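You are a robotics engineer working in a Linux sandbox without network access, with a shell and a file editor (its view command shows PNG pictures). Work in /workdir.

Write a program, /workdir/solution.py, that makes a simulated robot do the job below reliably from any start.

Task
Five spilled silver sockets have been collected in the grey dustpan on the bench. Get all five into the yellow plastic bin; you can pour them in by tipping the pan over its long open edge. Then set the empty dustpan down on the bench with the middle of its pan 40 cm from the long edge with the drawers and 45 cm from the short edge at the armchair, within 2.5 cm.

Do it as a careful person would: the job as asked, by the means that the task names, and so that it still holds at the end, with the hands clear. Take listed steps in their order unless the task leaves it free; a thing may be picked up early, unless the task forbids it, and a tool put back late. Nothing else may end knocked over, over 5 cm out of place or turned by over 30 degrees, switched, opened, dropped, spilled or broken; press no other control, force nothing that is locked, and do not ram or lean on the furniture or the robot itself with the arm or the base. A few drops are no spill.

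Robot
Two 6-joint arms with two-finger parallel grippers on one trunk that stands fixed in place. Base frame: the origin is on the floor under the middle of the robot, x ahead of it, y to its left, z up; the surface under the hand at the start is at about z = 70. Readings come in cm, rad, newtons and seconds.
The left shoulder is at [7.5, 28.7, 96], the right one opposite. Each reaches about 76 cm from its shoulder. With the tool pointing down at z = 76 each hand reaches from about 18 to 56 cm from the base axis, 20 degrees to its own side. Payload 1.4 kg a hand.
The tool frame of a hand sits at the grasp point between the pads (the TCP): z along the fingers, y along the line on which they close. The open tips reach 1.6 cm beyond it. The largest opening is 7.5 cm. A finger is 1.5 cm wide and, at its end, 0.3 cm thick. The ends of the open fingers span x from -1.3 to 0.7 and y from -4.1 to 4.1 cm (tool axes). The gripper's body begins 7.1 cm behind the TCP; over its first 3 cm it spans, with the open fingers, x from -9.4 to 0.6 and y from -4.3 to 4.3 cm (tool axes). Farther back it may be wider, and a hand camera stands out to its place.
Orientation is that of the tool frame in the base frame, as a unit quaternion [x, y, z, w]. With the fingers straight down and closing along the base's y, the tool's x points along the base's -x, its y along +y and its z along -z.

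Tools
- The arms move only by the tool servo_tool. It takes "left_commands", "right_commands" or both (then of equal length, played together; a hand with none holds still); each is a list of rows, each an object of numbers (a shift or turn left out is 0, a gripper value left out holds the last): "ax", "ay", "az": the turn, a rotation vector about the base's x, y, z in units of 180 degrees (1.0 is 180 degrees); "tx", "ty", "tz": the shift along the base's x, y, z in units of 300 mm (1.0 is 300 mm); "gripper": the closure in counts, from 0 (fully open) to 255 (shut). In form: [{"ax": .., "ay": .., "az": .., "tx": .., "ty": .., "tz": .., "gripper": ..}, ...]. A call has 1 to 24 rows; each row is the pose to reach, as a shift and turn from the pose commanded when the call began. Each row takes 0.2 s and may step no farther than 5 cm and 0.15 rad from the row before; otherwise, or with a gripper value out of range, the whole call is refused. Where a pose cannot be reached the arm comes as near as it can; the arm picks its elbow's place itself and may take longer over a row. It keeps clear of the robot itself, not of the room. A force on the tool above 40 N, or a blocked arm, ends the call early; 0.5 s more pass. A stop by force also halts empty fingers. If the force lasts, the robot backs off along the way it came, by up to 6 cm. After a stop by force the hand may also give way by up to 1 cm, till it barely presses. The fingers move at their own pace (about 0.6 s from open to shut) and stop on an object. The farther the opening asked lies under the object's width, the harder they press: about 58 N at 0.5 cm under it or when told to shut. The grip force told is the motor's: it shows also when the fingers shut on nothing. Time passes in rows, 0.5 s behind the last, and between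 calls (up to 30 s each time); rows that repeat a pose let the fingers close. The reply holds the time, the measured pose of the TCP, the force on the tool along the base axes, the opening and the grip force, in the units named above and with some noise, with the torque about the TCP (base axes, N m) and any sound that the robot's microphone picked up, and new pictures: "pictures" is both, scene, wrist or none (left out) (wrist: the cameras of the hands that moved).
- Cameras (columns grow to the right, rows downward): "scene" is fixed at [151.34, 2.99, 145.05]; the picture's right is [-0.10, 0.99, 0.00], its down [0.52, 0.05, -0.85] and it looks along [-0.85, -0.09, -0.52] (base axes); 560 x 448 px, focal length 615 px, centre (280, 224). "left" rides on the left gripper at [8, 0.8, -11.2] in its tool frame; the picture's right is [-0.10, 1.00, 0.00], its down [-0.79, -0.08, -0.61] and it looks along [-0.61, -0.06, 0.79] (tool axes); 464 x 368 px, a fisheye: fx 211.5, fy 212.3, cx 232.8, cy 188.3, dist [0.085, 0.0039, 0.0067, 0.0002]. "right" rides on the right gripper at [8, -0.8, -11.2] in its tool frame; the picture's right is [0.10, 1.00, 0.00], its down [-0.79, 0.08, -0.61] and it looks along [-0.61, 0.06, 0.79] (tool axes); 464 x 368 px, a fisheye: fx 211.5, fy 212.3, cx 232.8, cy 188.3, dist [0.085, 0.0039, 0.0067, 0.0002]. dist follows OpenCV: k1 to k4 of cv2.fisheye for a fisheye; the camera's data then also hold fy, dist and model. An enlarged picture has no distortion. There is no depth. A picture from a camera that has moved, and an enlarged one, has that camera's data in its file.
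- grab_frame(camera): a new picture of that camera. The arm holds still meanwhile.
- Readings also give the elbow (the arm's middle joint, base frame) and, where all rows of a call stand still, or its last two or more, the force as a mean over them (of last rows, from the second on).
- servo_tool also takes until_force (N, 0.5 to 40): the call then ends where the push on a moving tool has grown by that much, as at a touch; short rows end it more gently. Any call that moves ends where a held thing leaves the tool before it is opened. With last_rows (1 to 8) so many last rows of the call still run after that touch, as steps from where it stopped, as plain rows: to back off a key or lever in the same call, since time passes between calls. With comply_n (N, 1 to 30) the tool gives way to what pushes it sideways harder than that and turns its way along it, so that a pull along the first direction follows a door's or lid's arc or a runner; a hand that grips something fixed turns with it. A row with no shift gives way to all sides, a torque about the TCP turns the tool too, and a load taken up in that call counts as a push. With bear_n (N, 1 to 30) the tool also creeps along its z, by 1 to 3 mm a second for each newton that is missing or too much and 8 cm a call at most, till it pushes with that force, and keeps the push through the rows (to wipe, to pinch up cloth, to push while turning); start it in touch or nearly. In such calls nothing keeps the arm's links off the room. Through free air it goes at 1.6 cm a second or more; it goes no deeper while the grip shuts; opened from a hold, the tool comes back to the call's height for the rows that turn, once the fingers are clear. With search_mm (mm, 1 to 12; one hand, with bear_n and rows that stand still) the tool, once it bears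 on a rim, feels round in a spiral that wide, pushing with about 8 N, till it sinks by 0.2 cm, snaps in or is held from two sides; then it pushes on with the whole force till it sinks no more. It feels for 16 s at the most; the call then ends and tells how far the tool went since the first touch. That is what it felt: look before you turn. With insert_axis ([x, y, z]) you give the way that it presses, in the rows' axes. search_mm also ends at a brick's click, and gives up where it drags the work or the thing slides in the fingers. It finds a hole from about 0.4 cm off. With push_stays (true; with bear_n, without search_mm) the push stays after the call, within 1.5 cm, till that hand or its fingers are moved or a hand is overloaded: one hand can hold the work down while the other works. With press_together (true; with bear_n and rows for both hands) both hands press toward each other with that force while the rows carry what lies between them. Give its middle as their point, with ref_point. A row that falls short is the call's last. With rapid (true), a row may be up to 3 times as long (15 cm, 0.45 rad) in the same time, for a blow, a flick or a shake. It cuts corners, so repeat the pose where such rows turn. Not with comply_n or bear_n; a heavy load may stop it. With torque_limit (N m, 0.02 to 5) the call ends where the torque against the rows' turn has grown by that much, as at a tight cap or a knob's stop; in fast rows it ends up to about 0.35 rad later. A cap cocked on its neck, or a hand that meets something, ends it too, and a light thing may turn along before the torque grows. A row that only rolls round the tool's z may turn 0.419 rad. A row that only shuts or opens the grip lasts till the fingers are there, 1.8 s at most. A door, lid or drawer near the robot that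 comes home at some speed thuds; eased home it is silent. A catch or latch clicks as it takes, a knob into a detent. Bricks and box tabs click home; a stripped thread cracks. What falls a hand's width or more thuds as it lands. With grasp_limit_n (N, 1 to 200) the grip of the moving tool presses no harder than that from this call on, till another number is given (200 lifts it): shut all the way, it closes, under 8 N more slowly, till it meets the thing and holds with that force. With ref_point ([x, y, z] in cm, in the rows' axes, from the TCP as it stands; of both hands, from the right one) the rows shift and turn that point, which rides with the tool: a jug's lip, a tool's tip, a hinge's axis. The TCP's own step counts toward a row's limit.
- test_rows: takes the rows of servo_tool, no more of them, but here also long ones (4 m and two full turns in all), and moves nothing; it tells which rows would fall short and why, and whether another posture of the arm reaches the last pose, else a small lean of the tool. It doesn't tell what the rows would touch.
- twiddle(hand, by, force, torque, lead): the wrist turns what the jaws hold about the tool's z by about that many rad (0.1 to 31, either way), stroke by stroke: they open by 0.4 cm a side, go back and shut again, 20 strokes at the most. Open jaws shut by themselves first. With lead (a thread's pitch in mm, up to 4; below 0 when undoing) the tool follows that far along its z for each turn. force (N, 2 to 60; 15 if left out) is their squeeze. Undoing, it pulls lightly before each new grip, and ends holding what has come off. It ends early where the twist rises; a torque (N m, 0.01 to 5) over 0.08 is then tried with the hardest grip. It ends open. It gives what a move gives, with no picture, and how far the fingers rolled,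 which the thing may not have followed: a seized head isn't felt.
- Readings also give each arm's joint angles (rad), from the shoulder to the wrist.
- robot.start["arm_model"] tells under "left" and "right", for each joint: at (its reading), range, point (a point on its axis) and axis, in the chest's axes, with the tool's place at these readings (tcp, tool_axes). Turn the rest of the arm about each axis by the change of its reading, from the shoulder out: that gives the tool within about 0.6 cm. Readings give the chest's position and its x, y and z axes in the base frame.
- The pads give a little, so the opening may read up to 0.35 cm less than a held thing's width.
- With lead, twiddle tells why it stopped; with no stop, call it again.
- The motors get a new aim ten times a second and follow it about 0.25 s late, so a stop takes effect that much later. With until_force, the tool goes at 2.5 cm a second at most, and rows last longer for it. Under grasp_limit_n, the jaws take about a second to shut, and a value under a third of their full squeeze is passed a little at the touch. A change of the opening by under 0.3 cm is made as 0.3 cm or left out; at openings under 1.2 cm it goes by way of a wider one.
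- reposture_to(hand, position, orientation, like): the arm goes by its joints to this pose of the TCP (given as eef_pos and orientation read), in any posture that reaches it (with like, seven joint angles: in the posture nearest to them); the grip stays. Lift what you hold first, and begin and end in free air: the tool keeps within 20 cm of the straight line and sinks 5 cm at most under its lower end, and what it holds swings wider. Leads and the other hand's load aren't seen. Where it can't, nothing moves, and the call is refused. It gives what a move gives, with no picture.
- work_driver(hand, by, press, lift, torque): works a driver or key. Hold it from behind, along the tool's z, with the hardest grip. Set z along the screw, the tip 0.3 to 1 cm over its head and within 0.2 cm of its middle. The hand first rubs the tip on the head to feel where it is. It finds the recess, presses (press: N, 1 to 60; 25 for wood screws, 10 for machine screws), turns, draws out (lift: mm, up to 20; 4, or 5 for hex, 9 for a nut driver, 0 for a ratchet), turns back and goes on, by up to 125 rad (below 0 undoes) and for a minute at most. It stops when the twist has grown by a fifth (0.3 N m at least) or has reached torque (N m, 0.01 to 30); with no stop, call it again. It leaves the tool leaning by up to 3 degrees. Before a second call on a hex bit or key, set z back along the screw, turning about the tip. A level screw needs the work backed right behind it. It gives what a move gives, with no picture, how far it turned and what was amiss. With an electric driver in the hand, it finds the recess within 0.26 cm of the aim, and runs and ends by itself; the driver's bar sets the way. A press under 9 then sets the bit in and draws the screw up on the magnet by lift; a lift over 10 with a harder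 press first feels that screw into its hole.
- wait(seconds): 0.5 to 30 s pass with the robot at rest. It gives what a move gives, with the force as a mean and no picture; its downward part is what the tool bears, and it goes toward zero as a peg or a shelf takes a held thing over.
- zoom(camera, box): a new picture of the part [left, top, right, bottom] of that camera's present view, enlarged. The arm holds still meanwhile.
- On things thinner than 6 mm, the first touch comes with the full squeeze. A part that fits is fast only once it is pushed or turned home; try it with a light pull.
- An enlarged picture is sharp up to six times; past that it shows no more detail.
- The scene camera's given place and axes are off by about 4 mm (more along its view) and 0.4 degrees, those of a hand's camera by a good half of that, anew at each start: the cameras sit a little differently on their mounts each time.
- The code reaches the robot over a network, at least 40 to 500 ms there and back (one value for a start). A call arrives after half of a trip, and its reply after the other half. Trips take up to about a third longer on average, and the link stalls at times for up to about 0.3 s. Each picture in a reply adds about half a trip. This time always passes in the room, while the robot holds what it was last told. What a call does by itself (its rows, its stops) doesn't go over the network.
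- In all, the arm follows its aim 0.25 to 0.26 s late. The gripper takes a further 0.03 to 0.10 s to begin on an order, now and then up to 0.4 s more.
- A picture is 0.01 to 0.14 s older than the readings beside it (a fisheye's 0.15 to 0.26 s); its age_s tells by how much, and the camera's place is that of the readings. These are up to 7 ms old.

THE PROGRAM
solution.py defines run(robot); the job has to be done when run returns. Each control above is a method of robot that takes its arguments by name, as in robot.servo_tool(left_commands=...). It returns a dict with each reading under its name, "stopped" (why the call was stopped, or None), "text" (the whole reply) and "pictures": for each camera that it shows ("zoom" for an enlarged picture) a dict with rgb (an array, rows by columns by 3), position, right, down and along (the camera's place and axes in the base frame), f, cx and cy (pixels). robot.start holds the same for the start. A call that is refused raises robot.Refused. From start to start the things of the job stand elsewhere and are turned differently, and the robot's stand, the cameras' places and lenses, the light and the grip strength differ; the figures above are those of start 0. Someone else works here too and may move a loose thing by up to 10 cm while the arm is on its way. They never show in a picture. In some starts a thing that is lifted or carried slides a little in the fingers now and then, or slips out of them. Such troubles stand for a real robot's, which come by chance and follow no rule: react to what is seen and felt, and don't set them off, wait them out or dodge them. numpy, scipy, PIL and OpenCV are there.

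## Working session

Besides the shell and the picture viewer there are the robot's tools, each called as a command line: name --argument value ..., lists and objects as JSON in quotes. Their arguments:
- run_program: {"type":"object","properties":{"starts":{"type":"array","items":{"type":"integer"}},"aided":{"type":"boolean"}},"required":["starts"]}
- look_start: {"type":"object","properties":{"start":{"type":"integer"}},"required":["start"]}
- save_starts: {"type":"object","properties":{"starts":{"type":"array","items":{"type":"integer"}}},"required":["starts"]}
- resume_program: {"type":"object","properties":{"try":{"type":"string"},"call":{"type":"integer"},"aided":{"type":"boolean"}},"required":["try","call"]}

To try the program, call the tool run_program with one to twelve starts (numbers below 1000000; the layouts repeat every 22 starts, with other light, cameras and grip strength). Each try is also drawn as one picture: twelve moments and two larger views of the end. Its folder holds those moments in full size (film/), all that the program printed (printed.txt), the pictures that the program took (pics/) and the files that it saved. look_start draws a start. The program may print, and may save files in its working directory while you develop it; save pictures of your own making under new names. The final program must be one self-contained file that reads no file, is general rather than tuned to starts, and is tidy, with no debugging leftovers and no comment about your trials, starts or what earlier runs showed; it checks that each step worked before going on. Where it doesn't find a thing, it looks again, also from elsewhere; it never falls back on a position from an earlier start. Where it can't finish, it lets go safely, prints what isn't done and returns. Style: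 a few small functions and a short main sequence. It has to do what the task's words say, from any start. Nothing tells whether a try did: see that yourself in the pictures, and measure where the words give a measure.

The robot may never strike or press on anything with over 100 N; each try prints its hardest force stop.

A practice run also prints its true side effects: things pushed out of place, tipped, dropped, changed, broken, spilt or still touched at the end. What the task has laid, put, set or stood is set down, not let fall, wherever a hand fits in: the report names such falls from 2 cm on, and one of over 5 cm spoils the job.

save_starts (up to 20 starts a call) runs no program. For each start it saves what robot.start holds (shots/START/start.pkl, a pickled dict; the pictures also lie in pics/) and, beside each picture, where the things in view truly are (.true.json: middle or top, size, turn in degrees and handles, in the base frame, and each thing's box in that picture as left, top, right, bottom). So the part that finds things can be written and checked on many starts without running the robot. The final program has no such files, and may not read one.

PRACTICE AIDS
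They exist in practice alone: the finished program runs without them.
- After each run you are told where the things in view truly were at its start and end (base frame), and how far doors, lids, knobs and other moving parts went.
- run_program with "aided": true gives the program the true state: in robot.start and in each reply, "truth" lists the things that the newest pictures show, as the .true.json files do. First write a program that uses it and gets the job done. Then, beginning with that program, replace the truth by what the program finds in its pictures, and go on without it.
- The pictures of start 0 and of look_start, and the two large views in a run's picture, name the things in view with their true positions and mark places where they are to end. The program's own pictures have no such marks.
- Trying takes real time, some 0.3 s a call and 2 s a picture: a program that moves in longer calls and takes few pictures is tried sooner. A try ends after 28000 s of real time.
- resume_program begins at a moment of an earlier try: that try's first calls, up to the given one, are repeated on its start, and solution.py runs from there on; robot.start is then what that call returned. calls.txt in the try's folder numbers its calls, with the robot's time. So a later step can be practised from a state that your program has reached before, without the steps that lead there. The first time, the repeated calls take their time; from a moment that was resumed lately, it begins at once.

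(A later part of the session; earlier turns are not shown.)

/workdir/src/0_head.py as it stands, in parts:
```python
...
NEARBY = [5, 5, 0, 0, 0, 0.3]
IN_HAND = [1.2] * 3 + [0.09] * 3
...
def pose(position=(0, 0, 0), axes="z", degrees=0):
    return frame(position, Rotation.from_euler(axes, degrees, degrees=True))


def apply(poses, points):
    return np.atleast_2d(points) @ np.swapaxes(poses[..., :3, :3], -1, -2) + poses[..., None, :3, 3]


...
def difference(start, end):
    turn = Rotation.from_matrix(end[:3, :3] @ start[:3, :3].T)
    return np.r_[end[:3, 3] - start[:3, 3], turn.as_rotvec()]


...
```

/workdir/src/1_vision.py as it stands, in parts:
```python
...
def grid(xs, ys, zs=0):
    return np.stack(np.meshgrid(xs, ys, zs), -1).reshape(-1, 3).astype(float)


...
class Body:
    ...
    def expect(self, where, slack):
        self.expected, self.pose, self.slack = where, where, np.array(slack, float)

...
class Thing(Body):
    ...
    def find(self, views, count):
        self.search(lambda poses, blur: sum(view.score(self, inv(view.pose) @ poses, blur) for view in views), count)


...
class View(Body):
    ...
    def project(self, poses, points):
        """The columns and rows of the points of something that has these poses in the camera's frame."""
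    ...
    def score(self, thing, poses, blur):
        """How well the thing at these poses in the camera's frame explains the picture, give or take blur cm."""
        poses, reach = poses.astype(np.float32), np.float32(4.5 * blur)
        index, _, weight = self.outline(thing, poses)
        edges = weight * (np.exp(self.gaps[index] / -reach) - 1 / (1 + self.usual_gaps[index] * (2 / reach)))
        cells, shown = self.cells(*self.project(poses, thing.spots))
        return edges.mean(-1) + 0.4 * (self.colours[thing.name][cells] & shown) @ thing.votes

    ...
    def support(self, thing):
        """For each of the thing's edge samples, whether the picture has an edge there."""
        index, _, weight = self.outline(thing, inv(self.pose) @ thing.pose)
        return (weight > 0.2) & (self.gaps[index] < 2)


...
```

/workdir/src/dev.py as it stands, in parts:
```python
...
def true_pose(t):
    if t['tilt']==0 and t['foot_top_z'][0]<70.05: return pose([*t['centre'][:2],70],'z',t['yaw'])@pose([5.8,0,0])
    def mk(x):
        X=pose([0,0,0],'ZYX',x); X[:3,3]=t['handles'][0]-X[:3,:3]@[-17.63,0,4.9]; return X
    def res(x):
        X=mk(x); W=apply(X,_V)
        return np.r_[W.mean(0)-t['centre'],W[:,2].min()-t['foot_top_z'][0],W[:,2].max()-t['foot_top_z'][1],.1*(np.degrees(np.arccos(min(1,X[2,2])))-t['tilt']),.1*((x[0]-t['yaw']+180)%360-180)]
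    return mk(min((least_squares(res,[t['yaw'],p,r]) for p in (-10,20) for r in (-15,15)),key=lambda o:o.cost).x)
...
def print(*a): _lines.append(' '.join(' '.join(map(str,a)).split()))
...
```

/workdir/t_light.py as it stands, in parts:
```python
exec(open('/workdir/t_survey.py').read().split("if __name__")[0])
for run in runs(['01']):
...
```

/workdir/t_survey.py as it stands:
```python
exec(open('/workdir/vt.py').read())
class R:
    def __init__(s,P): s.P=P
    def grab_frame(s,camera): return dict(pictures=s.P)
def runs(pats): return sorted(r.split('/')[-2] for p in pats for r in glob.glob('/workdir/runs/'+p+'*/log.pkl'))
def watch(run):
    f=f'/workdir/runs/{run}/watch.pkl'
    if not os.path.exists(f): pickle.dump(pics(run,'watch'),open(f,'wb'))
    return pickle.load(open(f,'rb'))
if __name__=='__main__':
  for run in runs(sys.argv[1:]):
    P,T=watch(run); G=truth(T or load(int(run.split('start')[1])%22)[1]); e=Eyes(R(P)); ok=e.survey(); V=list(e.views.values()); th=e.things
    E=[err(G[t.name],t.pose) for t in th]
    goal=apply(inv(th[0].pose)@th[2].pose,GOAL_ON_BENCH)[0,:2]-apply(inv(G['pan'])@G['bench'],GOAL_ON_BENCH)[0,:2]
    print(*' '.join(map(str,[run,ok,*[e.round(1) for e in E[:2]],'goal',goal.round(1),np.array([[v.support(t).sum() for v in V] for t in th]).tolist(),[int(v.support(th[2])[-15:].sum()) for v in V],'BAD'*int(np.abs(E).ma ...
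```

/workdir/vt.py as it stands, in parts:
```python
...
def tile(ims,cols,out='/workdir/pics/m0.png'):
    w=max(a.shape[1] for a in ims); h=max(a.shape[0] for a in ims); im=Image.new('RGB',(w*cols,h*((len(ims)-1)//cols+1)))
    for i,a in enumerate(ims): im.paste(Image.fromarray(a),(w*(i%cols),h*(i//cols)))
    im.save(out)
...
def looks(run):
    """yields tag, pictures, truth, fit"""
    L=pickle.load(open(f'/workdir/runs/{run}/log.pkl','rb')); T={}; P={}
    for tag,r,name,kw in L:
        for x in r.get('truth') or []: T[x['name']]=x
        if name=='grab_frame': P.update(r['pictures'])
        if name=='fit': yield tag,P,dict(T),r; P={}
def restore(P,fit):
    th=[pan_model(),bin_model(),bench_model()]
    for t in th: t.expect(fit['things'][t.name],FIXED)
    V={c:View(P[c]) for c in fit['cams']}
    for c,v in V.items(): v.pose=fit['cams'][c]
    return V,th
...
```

View /workdir/pics/m0.png

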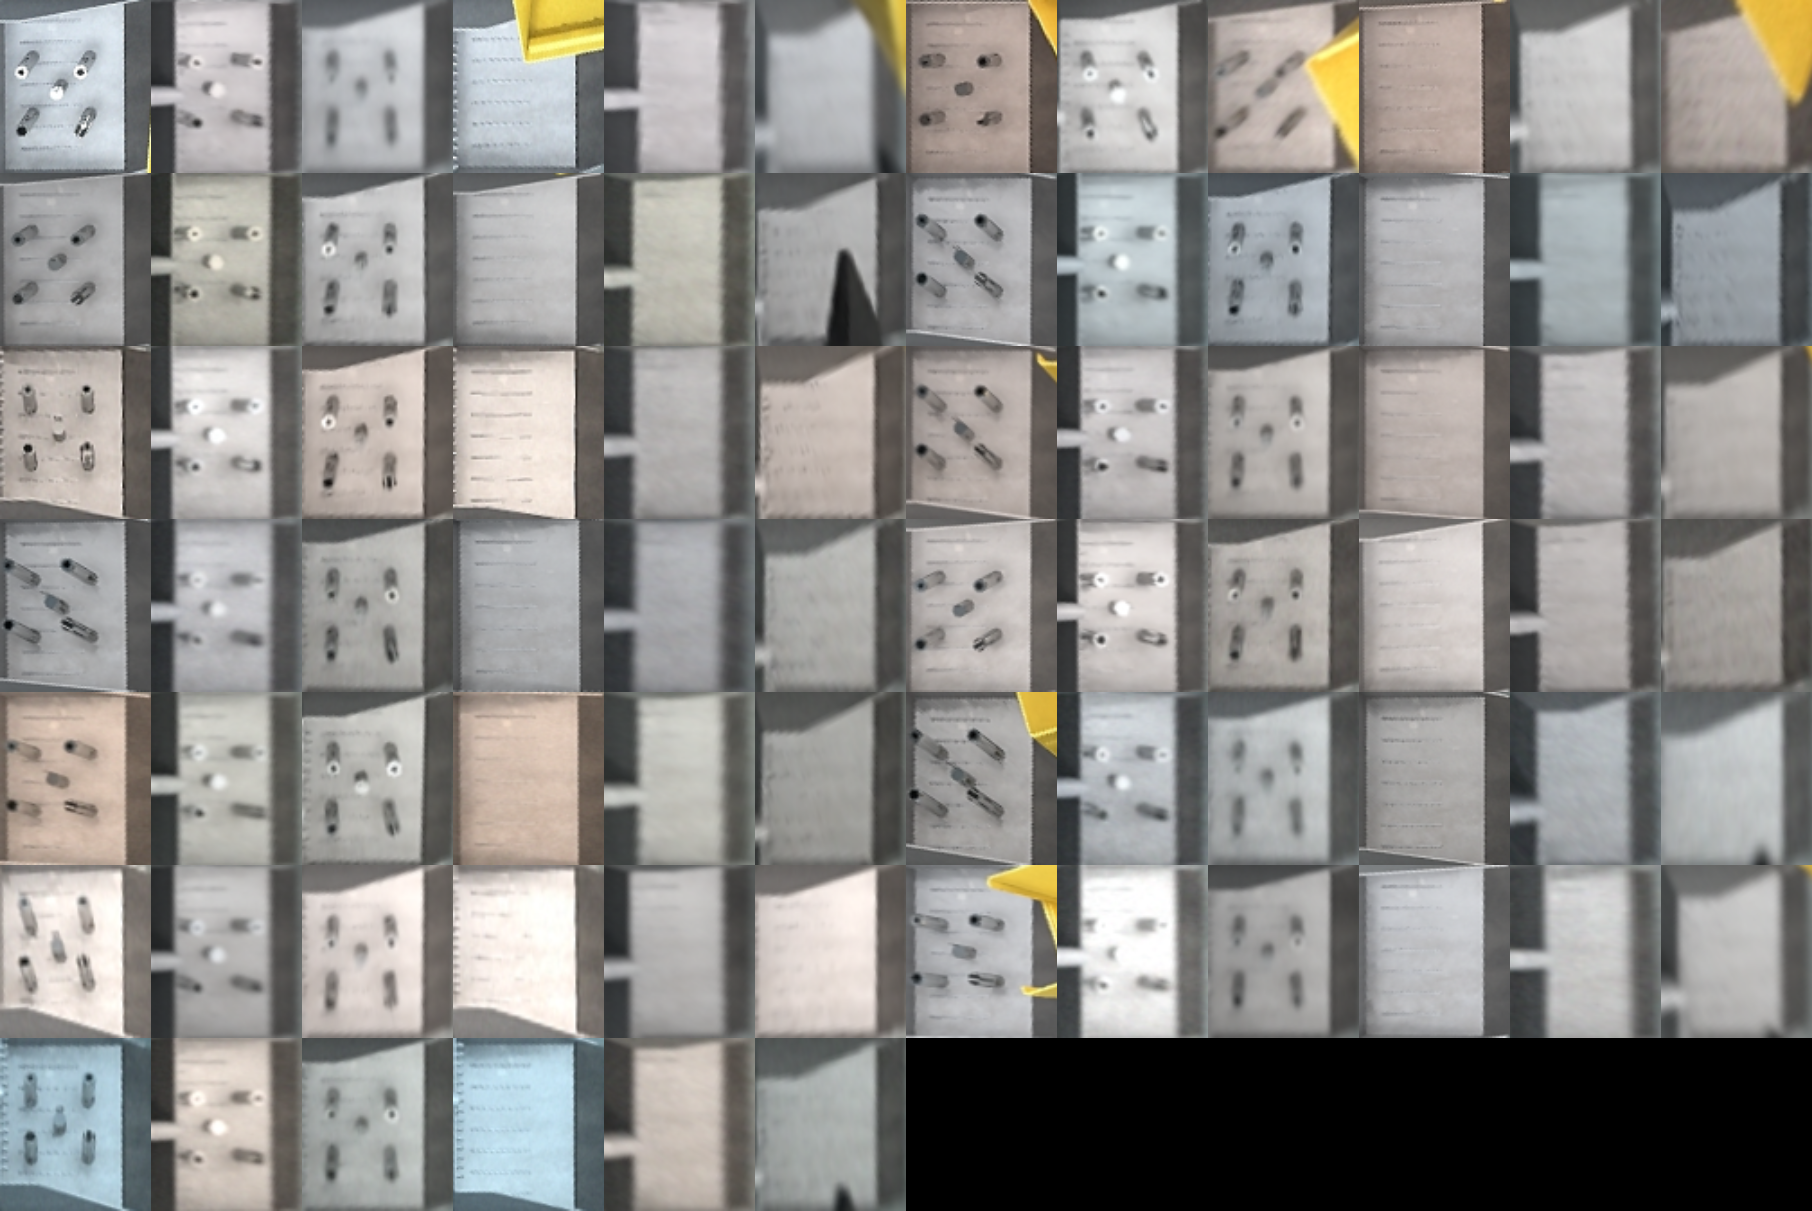

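```bash
cd /workdir && cat > t_floor.py <<'E'
exec(open('/workdir/t_survey.py').read().split("if __name__")[0])
def blobs(v,plane,xs,ys):
    cells,_=v.cells(*v.project(inv(v.pose)@plane,grid(xs,ys)))
    light=ndimage.gaussian_filter(np.log(v.rgb[cells][:,1]+4).reshape(len(ys),-1),0.7)
    return np.abs(light-ndimage.median_filter(light,13,mode='nearest'))
ims=[]
for run in runs(sys.argv[1:]):
    L=list(looks(run)); out=[]
    if len(L)<8: continue
    for tag,P,T,fit in (L[0],L[-1]):
        V,th=restore(P,fit); xs,ys=np.arange(-9.5,6.6,.5),np.arange(-11.5,11.6,.5)
        B=[ndimage.grey_opening(blobs(v,th[0].pose@pose([0,0,1.5]),xs,ys),2) for v in V.values()]
        M=np.median(B,0)
        ims+=[cv2.resize(np.dstack([np.uint8((b*600).clip(0,255))]*3),None,fx=4,fy=4,interpolation=0) for b in B+[M]]
        out+=[M.max().round(2),ndimage.label(M>.1)[1]]
        if tag=='watch':
            S=[apply(inv(true_pose(T['dustpan'])),t['centre'])[0] for n,t in T.items() if 'socket' in n]
            out+=[np.array([M[(np.hypot(xs[None]-s[0],ys[:,None]-s[1])<1.5)].max() for s in S])]
    print(run,*out)
tile(ims,16)
E
python3 t_floor.py 012 013
cat > t_shown.py <<'E'
exec(open('/workdir/t_survey.py').read().split("if __name__")[0])
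good=[];bad=[]
rng=np.random.default_rng(1)
for run in runs(sys.argv[1:]):
    for tag,P,T,fit in looks(run):
        V,th=restore(P,fit); V=list(V.values())
        def rate(t): return [max(v.support(t).mean() for v in V),np.mean([v.support(t).mean() for v in V]),np.mean([v.score(t,inv(v.pose)@t.pose,.4) for v in V]),np.max([v.score(t,inv(v.pose)@t.pose,.4) for v in V])]
        good.append([rate(t) for t in th[:2]])
        if min(g[0] for g in good[-1])<.42: print(run,tag,np.array(good[-1]).ravel())
        if rng.random()<.25:
            for t,sl in zip(th[:2],(IN_HAND if len(V)==2 else NEARBY,NEARBY)):
                a=rng.uniform(0,6.28); t.expect(pose(np.r_[np.cos(a),np.sin(a),0]*(10 if sl is IN_HAND else 25))@t.pose,sl); t.find(V,4000)
            bad.append([rate(t) for t in th[:2]])
print('good',np.percentile(good,[0,2,10,50],axis=0).reshape(4,-1)); print('bad',np.percentile(bad,[50,80,90,98],axis=0).reshape(4,-1))
E
time python3 t_shown.py 012 013
```

```text
012_start11 0.34 11 [0.24 0.33 0.33 0.34 0.33] 0.4 5
012_start41 0.44 12 [0.22 0.37 0.37 0.44 0.31] 0.21 4
012_start6 0.4 13 [0.28 0.39 0.27 0.4  0.29] 0.26 5
013_start45 0.47 13 [0.31 0.42 0.25 0.37 0.21] 0.4 6
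013_start46 0.39 8 [0.14 0.32 0.38 0.39 0.29] 0.18 5
013_start52 0.47 12 [0.29 0.38 0.24 0.37 0.24] 0.18 6
013_start53 0.7 14 [0.3  0.4  0.26 0.39 0.24] 0.41 7
013_start56 0.43 16 [0.31 0.37 0.24 0.43 0.25] 0.2 5
013_start57 0.54 13 [0.28 0.4  0.46 0.39 0.2 ] 0.29 6
013_start58 0.44 16 [0.26 0.41 0.28 0.33 0.21] 0.2 8
013_start61 0.38 8 [0.23 0.38 0.32 0.36 0.28] 0.12 3
013_start64 0.36 13 [0.23 0.33 0.36 0.34 0.21] 0.48 4
013_start65 0.38 10 [0.19 0.35 0.31 0.38 0.26] 0.2 8
012_start11 L10 [0.29 0.26 0.36 0.47 0.64 0.6  0.59 0.76]
012_start11 L11 [0.29 0.26 0.39 0.48 0.64 0.6  0.61 0.75]
013_start53 L1 [0.7  0.58 0.72 0.87 0.41 0.18 0.27 0.65]
013_start53 L2 [0.7  0.58 0.71 0.87 0.4  0.17 0.25 0.67]
013_start53 L4 [0.69 0.57 0.7  0.88 0.41 0.2  0.25 0.62]
013_start53 L5 [0.69 0.56 0.74 0.88 0.42 0.19 0.26 0.62]
013_start53 L7 [0.67 0.54 0.66 0.85 0.42 0.39 0.51 0.63]
013_start53 L10 [0.68 0.46 0.57 0.81 0.42 0.38 0.45 0.69]
013_start61 L9 [0.4  0.32 0.41 0.54 0.57 0.55 0.61 0.72]
013_start61 L11 [0.3  0.27 0.39 0.6  0.6  0.58 0.63 0.76]
013_start61 L12 [0.3  0.27 0.39 0.59 0.61 0.59 0.63 0.74]
013_start65 L9 [0.38 0.33 0.37 0.58 0.71 0.64 0.59 0.66]
013_start65 L10 [0.34 0.31 0.37 0.58 0.7  0.62 0.57 0.65]
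013_start65 L11 [0.37 0.34 0.39 0.6  0.7  0.63 0.6  0.69]
013_start65 L12 [0.36 0.34 0.38 0.6  0.7  0.67 0.61 0.67]
good [[0.29 0.26 0.36 0.47 0.4  0.17 0.24 0.49]
 [0.36 0.33 0.39 0.59 0.42 0.21 0.26 0.58]
 [0.58 0.44 0.47 0.7  0.5  0.36 0.38 0.67]
 [0.66 0.54 0.65 0.81 0.62 0.53 0.61 0.76]]
bad [[0.39 0.3  0.49 0.59 0.27 0.23 0.37 0.49]
 [0.57 0.44 0.6  0.78 0.38 0.31 0.51 0.58]
 [0.65 0.52 0.66 0.81 0.48 0.41 0.6  0.72]
 [0.67 0.6  0.72 0.85 0.66 0.55 0.69 0.81]]
real	1m3.908s
user	1m4.464s
sys	0m0.692s
```

```bash
cd /workdir && python3 - <<'E'
s=open('t_shown.py').read()
s=s.replace("bad.append([rate(t) for t in th[:2]])","bad.append([rate(t) if norm(difference(t.pose,fit['things'][t.name])[:3])>3 else [np.nan]*4 for t in th[:2]])").replace("np.percentile(bad","np.nanpercentile(bad").replace("<.25","<.6").replace("<.42","<0")
open('t_shown.py','w').write(s)
E
python3 t_shown.py 012 013
```

```text
good [[0.29 0.26 0.36 0.47 0.4  0.17 0.24 0.49]
 [0.36 0.33 0.39 0.59 0.42 0.21 0.26 0.58]
 [0.58 0.44 0.47 0.7  0.5  0.36 0.38 0.67]
 [0.66 0.54 0.65 0.81 0.62 0.53 0.61 0.76]]
bad [[0.3  0.24 0.38 0.45 0.24 0.19 0.3  0.43]
 [0.39 0.31 0.45 0.61 0.32 0.25 0.41 0.5 ]
 [0.47 0.34 0.49 0.71 0.35 0.28 0.46 0.54]
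 [0.59 0.41 0.52 0.8  0.43 0.32 0.52 0.6 ]]
```

View /workdir/pics/m0.png

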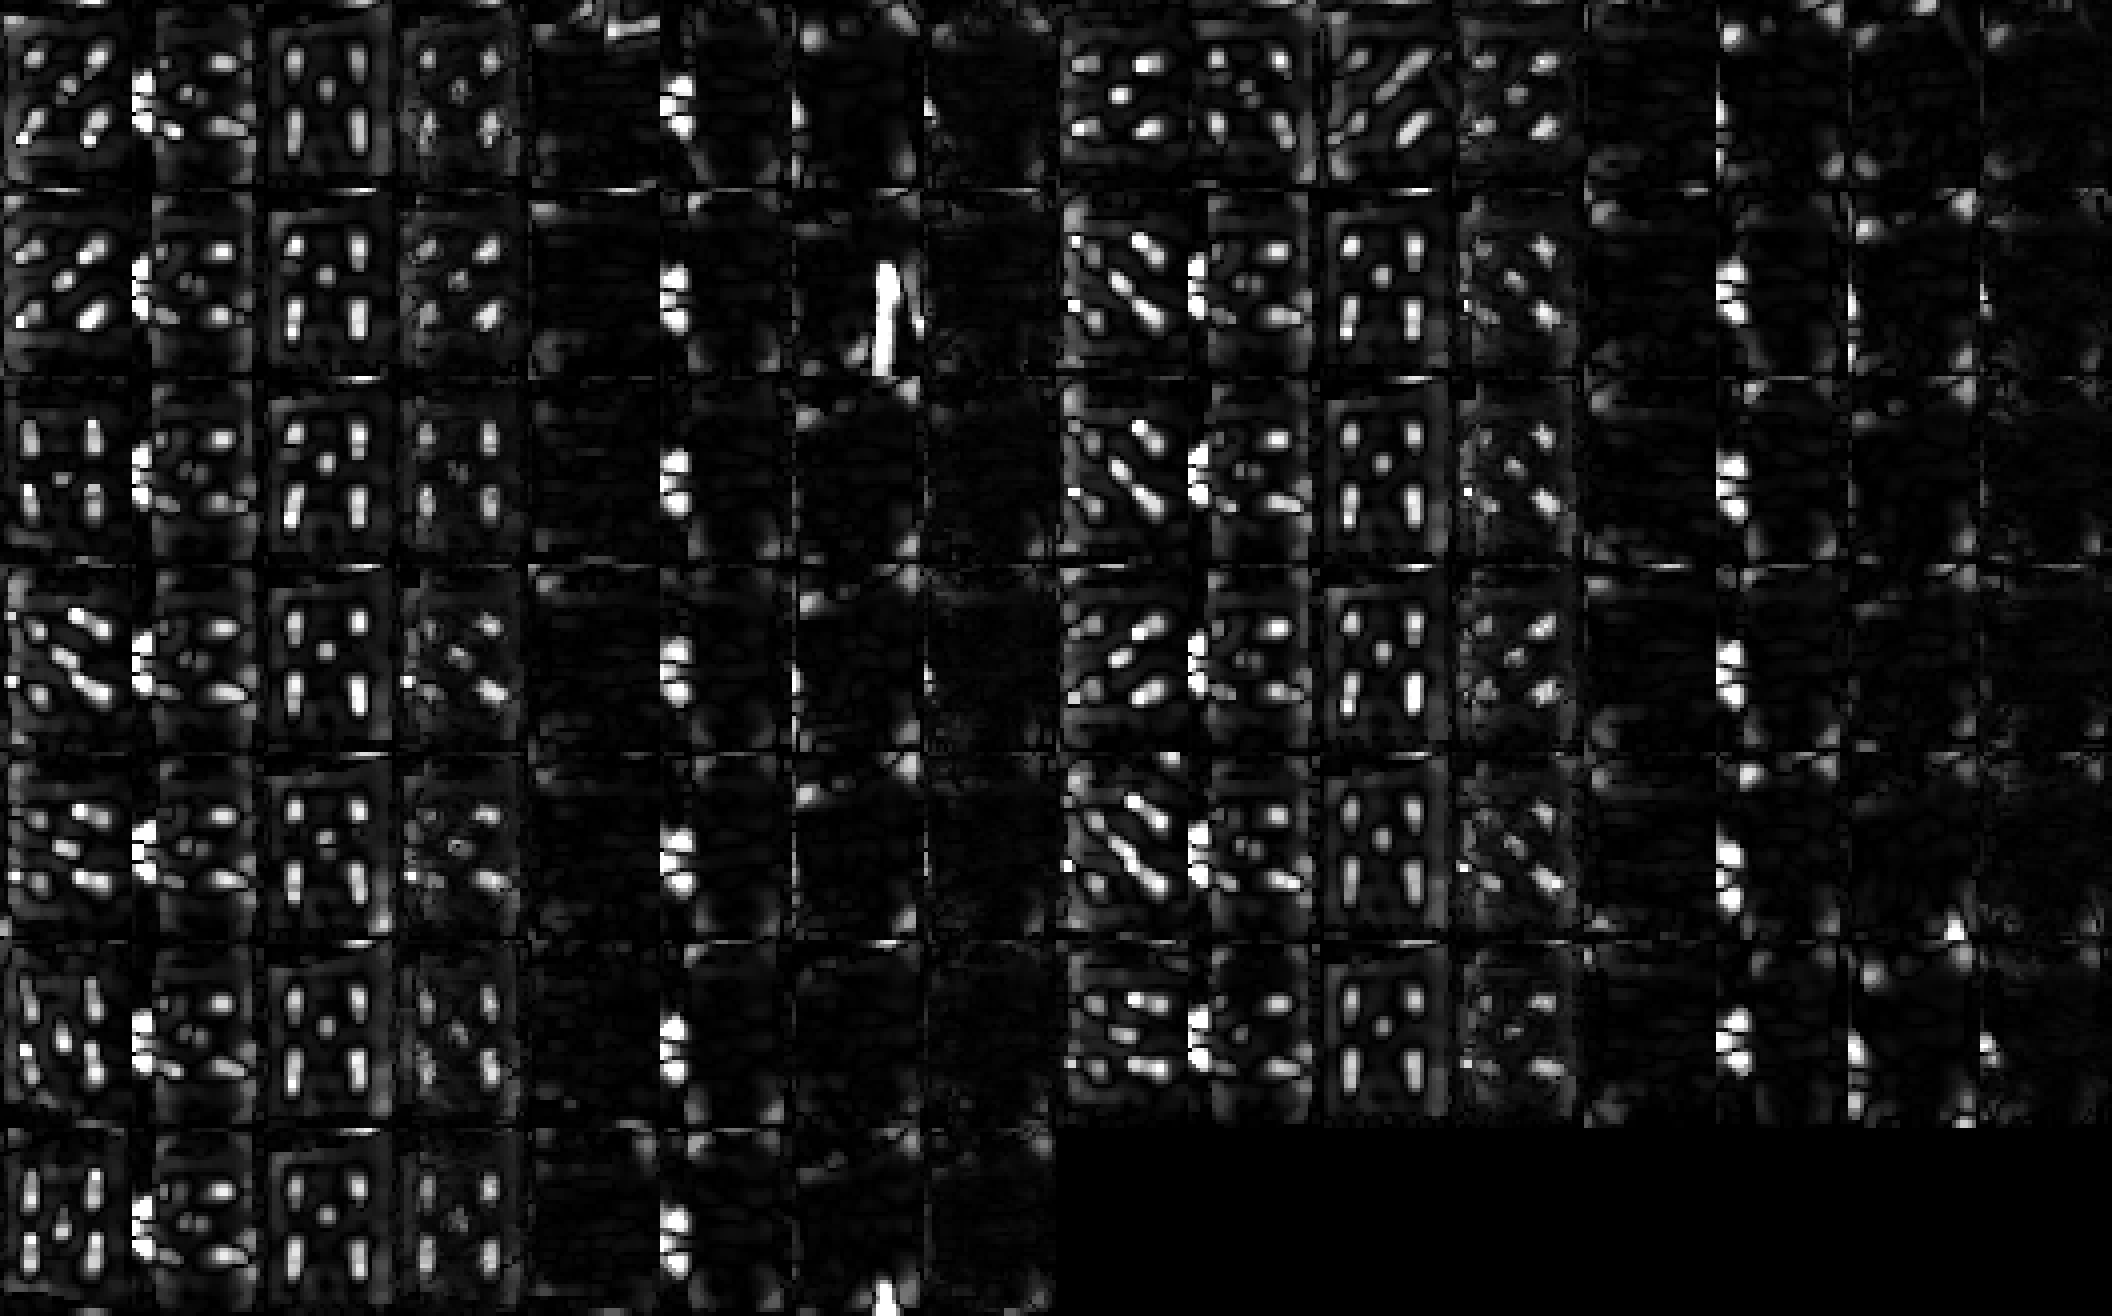

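```bash
cd /workdir && grep -h -i "thud\|sound\|heard" runs/01[23]*/log.txt | cut -c1-220 | head -30; python3 - <<'E'
s=open('/workdir/t_floor.py').read()
s=s.replace("return np.abs(light-ndimage.median_filter(light,13,mode='nearest'))","return ndimage.black_tophat(light,9)[8:-8,8:-8]").replace("np.arange(-9.5,6.6,.5),np.arange(-11.5,11.6,.5)","np.arange(-13,10.6,.5),np.arange(-15,15.1,.5)").replace("np.hypot(xs[None]-s[0],ys[:,None]-s[1])","np.hypot(xs[None,8:-8]-s[0],ys[8:-8,None]-s[1])").replace("[0,0,1.5]","[0,0,1.0]")
open('/workdir/t_floor.py','w').write(s)
E
python3 t_floor.py 012 013
```

```text
#36 right 9 t 69.3 [45.4 -1.1 96.1] F [-3 0 -4] open 0.26 heard: thud, thud
#39 right 7 t 73.4 [ 47.1 -3.6 100.1] F [-4 0 -3] open 0.26 heard: thud, thud
#39 left 8 t 80.9 [ 41.6 5. 101.2] F [-2 5 -3] open 0.27 heard: thud, thud, thud
#37 right 13 t 82.8 [ 44.2 -10.9 100. ] F [-4 1 -2] open 0.29 heard: thud, thud, thud, thud
#40 right 7 t 74.5 [ 48.5 -12.9 99.2] F [-4 2 -2] open 0.27 heard: thud, thud, thud, thud
#36 right 8 t 71.8 [42.9 -8.8 96.6] F [-4 1 -4] open 0.28 heard: thud, thud, thud
#36 right 8 t 71.8 [44.9 -9.8 95. ] F [-2 0 -6] open 0.26 heard: thud, thud, thud
#54 right 7 t 100.4 [ 52. -17.8 99.5] F [-6 2 -3] open 0.27 heard: thud, thud, thud, thud
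#40 right 9 t 74.0 [ 46.4 -13.7 101. ] F [-2 1 -2] open 0.27 heard: thud, thud, thud, thud
#39 right 8 t 80.2 [ 52.9 -19.5 98.4] F [-6 2 -3] open 0.28 heard: thud, thud, thud
#60 right 7 t 100.1 [44.4 -4.6 96.1] F [-3 0 -7] open 0.27 heard: thud
#63 right 7 t 105.3 [45.7 -5.7 99.9] F [-5 0 -4] open 0.27 heard: thud, thud, thud
#41 right 7 t 74.4 [ 49.4 -7. 100.2] F [-2 0 -2] open 0.26 heard: thud, thud
#39 right 9 t 76.2 [47. -8.3 98.8] F [-4 0 -3] open 0.28 heard: thud, thud, thud, thud
#41 right 8 t 83.4 [ 47.6 -11.2 99.3] F [-8 0 -3] open 0.28 heard: thud, thud, thud, thud
012_start11 0.38 7 [0.27 0.37 0.34 0.38 0.31] 0.3 4
012_start41 0.41 7 [0.29 0.41 0.35 0.39 0.28] 0.14 2
012_start6 0.44 7 [0.35 0.44 0.35 0.42 0.32] 0.16 2
013_start45 0.42 7 [0.38 0.42 0.31 0.42 0.32] 0.22 4
013_start46 0.4 6 [0.24 0.33 0.34 0.4  0.36] 0.21 1
013_start52 0.42 7 [0.31 0.42 0.31 0.39 0.29] 0.21 3
013_start53 0.46 6 [0.32 0.46 0.39 0.45 0.37] 0.17 2
013_start56 0.44 6 [0.3  0.38 0.35 0.41 0.35] 0.13 1
013_start57 0.41 7 [0.34 0.41 0.3  0.41 0.31] 0.22 2
013_start58 0.4 8 [0.27 0.39 0.32 0.4  0.29] 0.2 2
013_start61 0.4 7 [0.27 0.4  0.32 0.37 0.34] 0.15 1
013_start64 0.37 6 [0.26 0.36 0.28 0.37 0.29] 0.22 3
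013_start65 0.4 5 [0.3  0.39 0.4  0.4  0.32] 0.13 2
```

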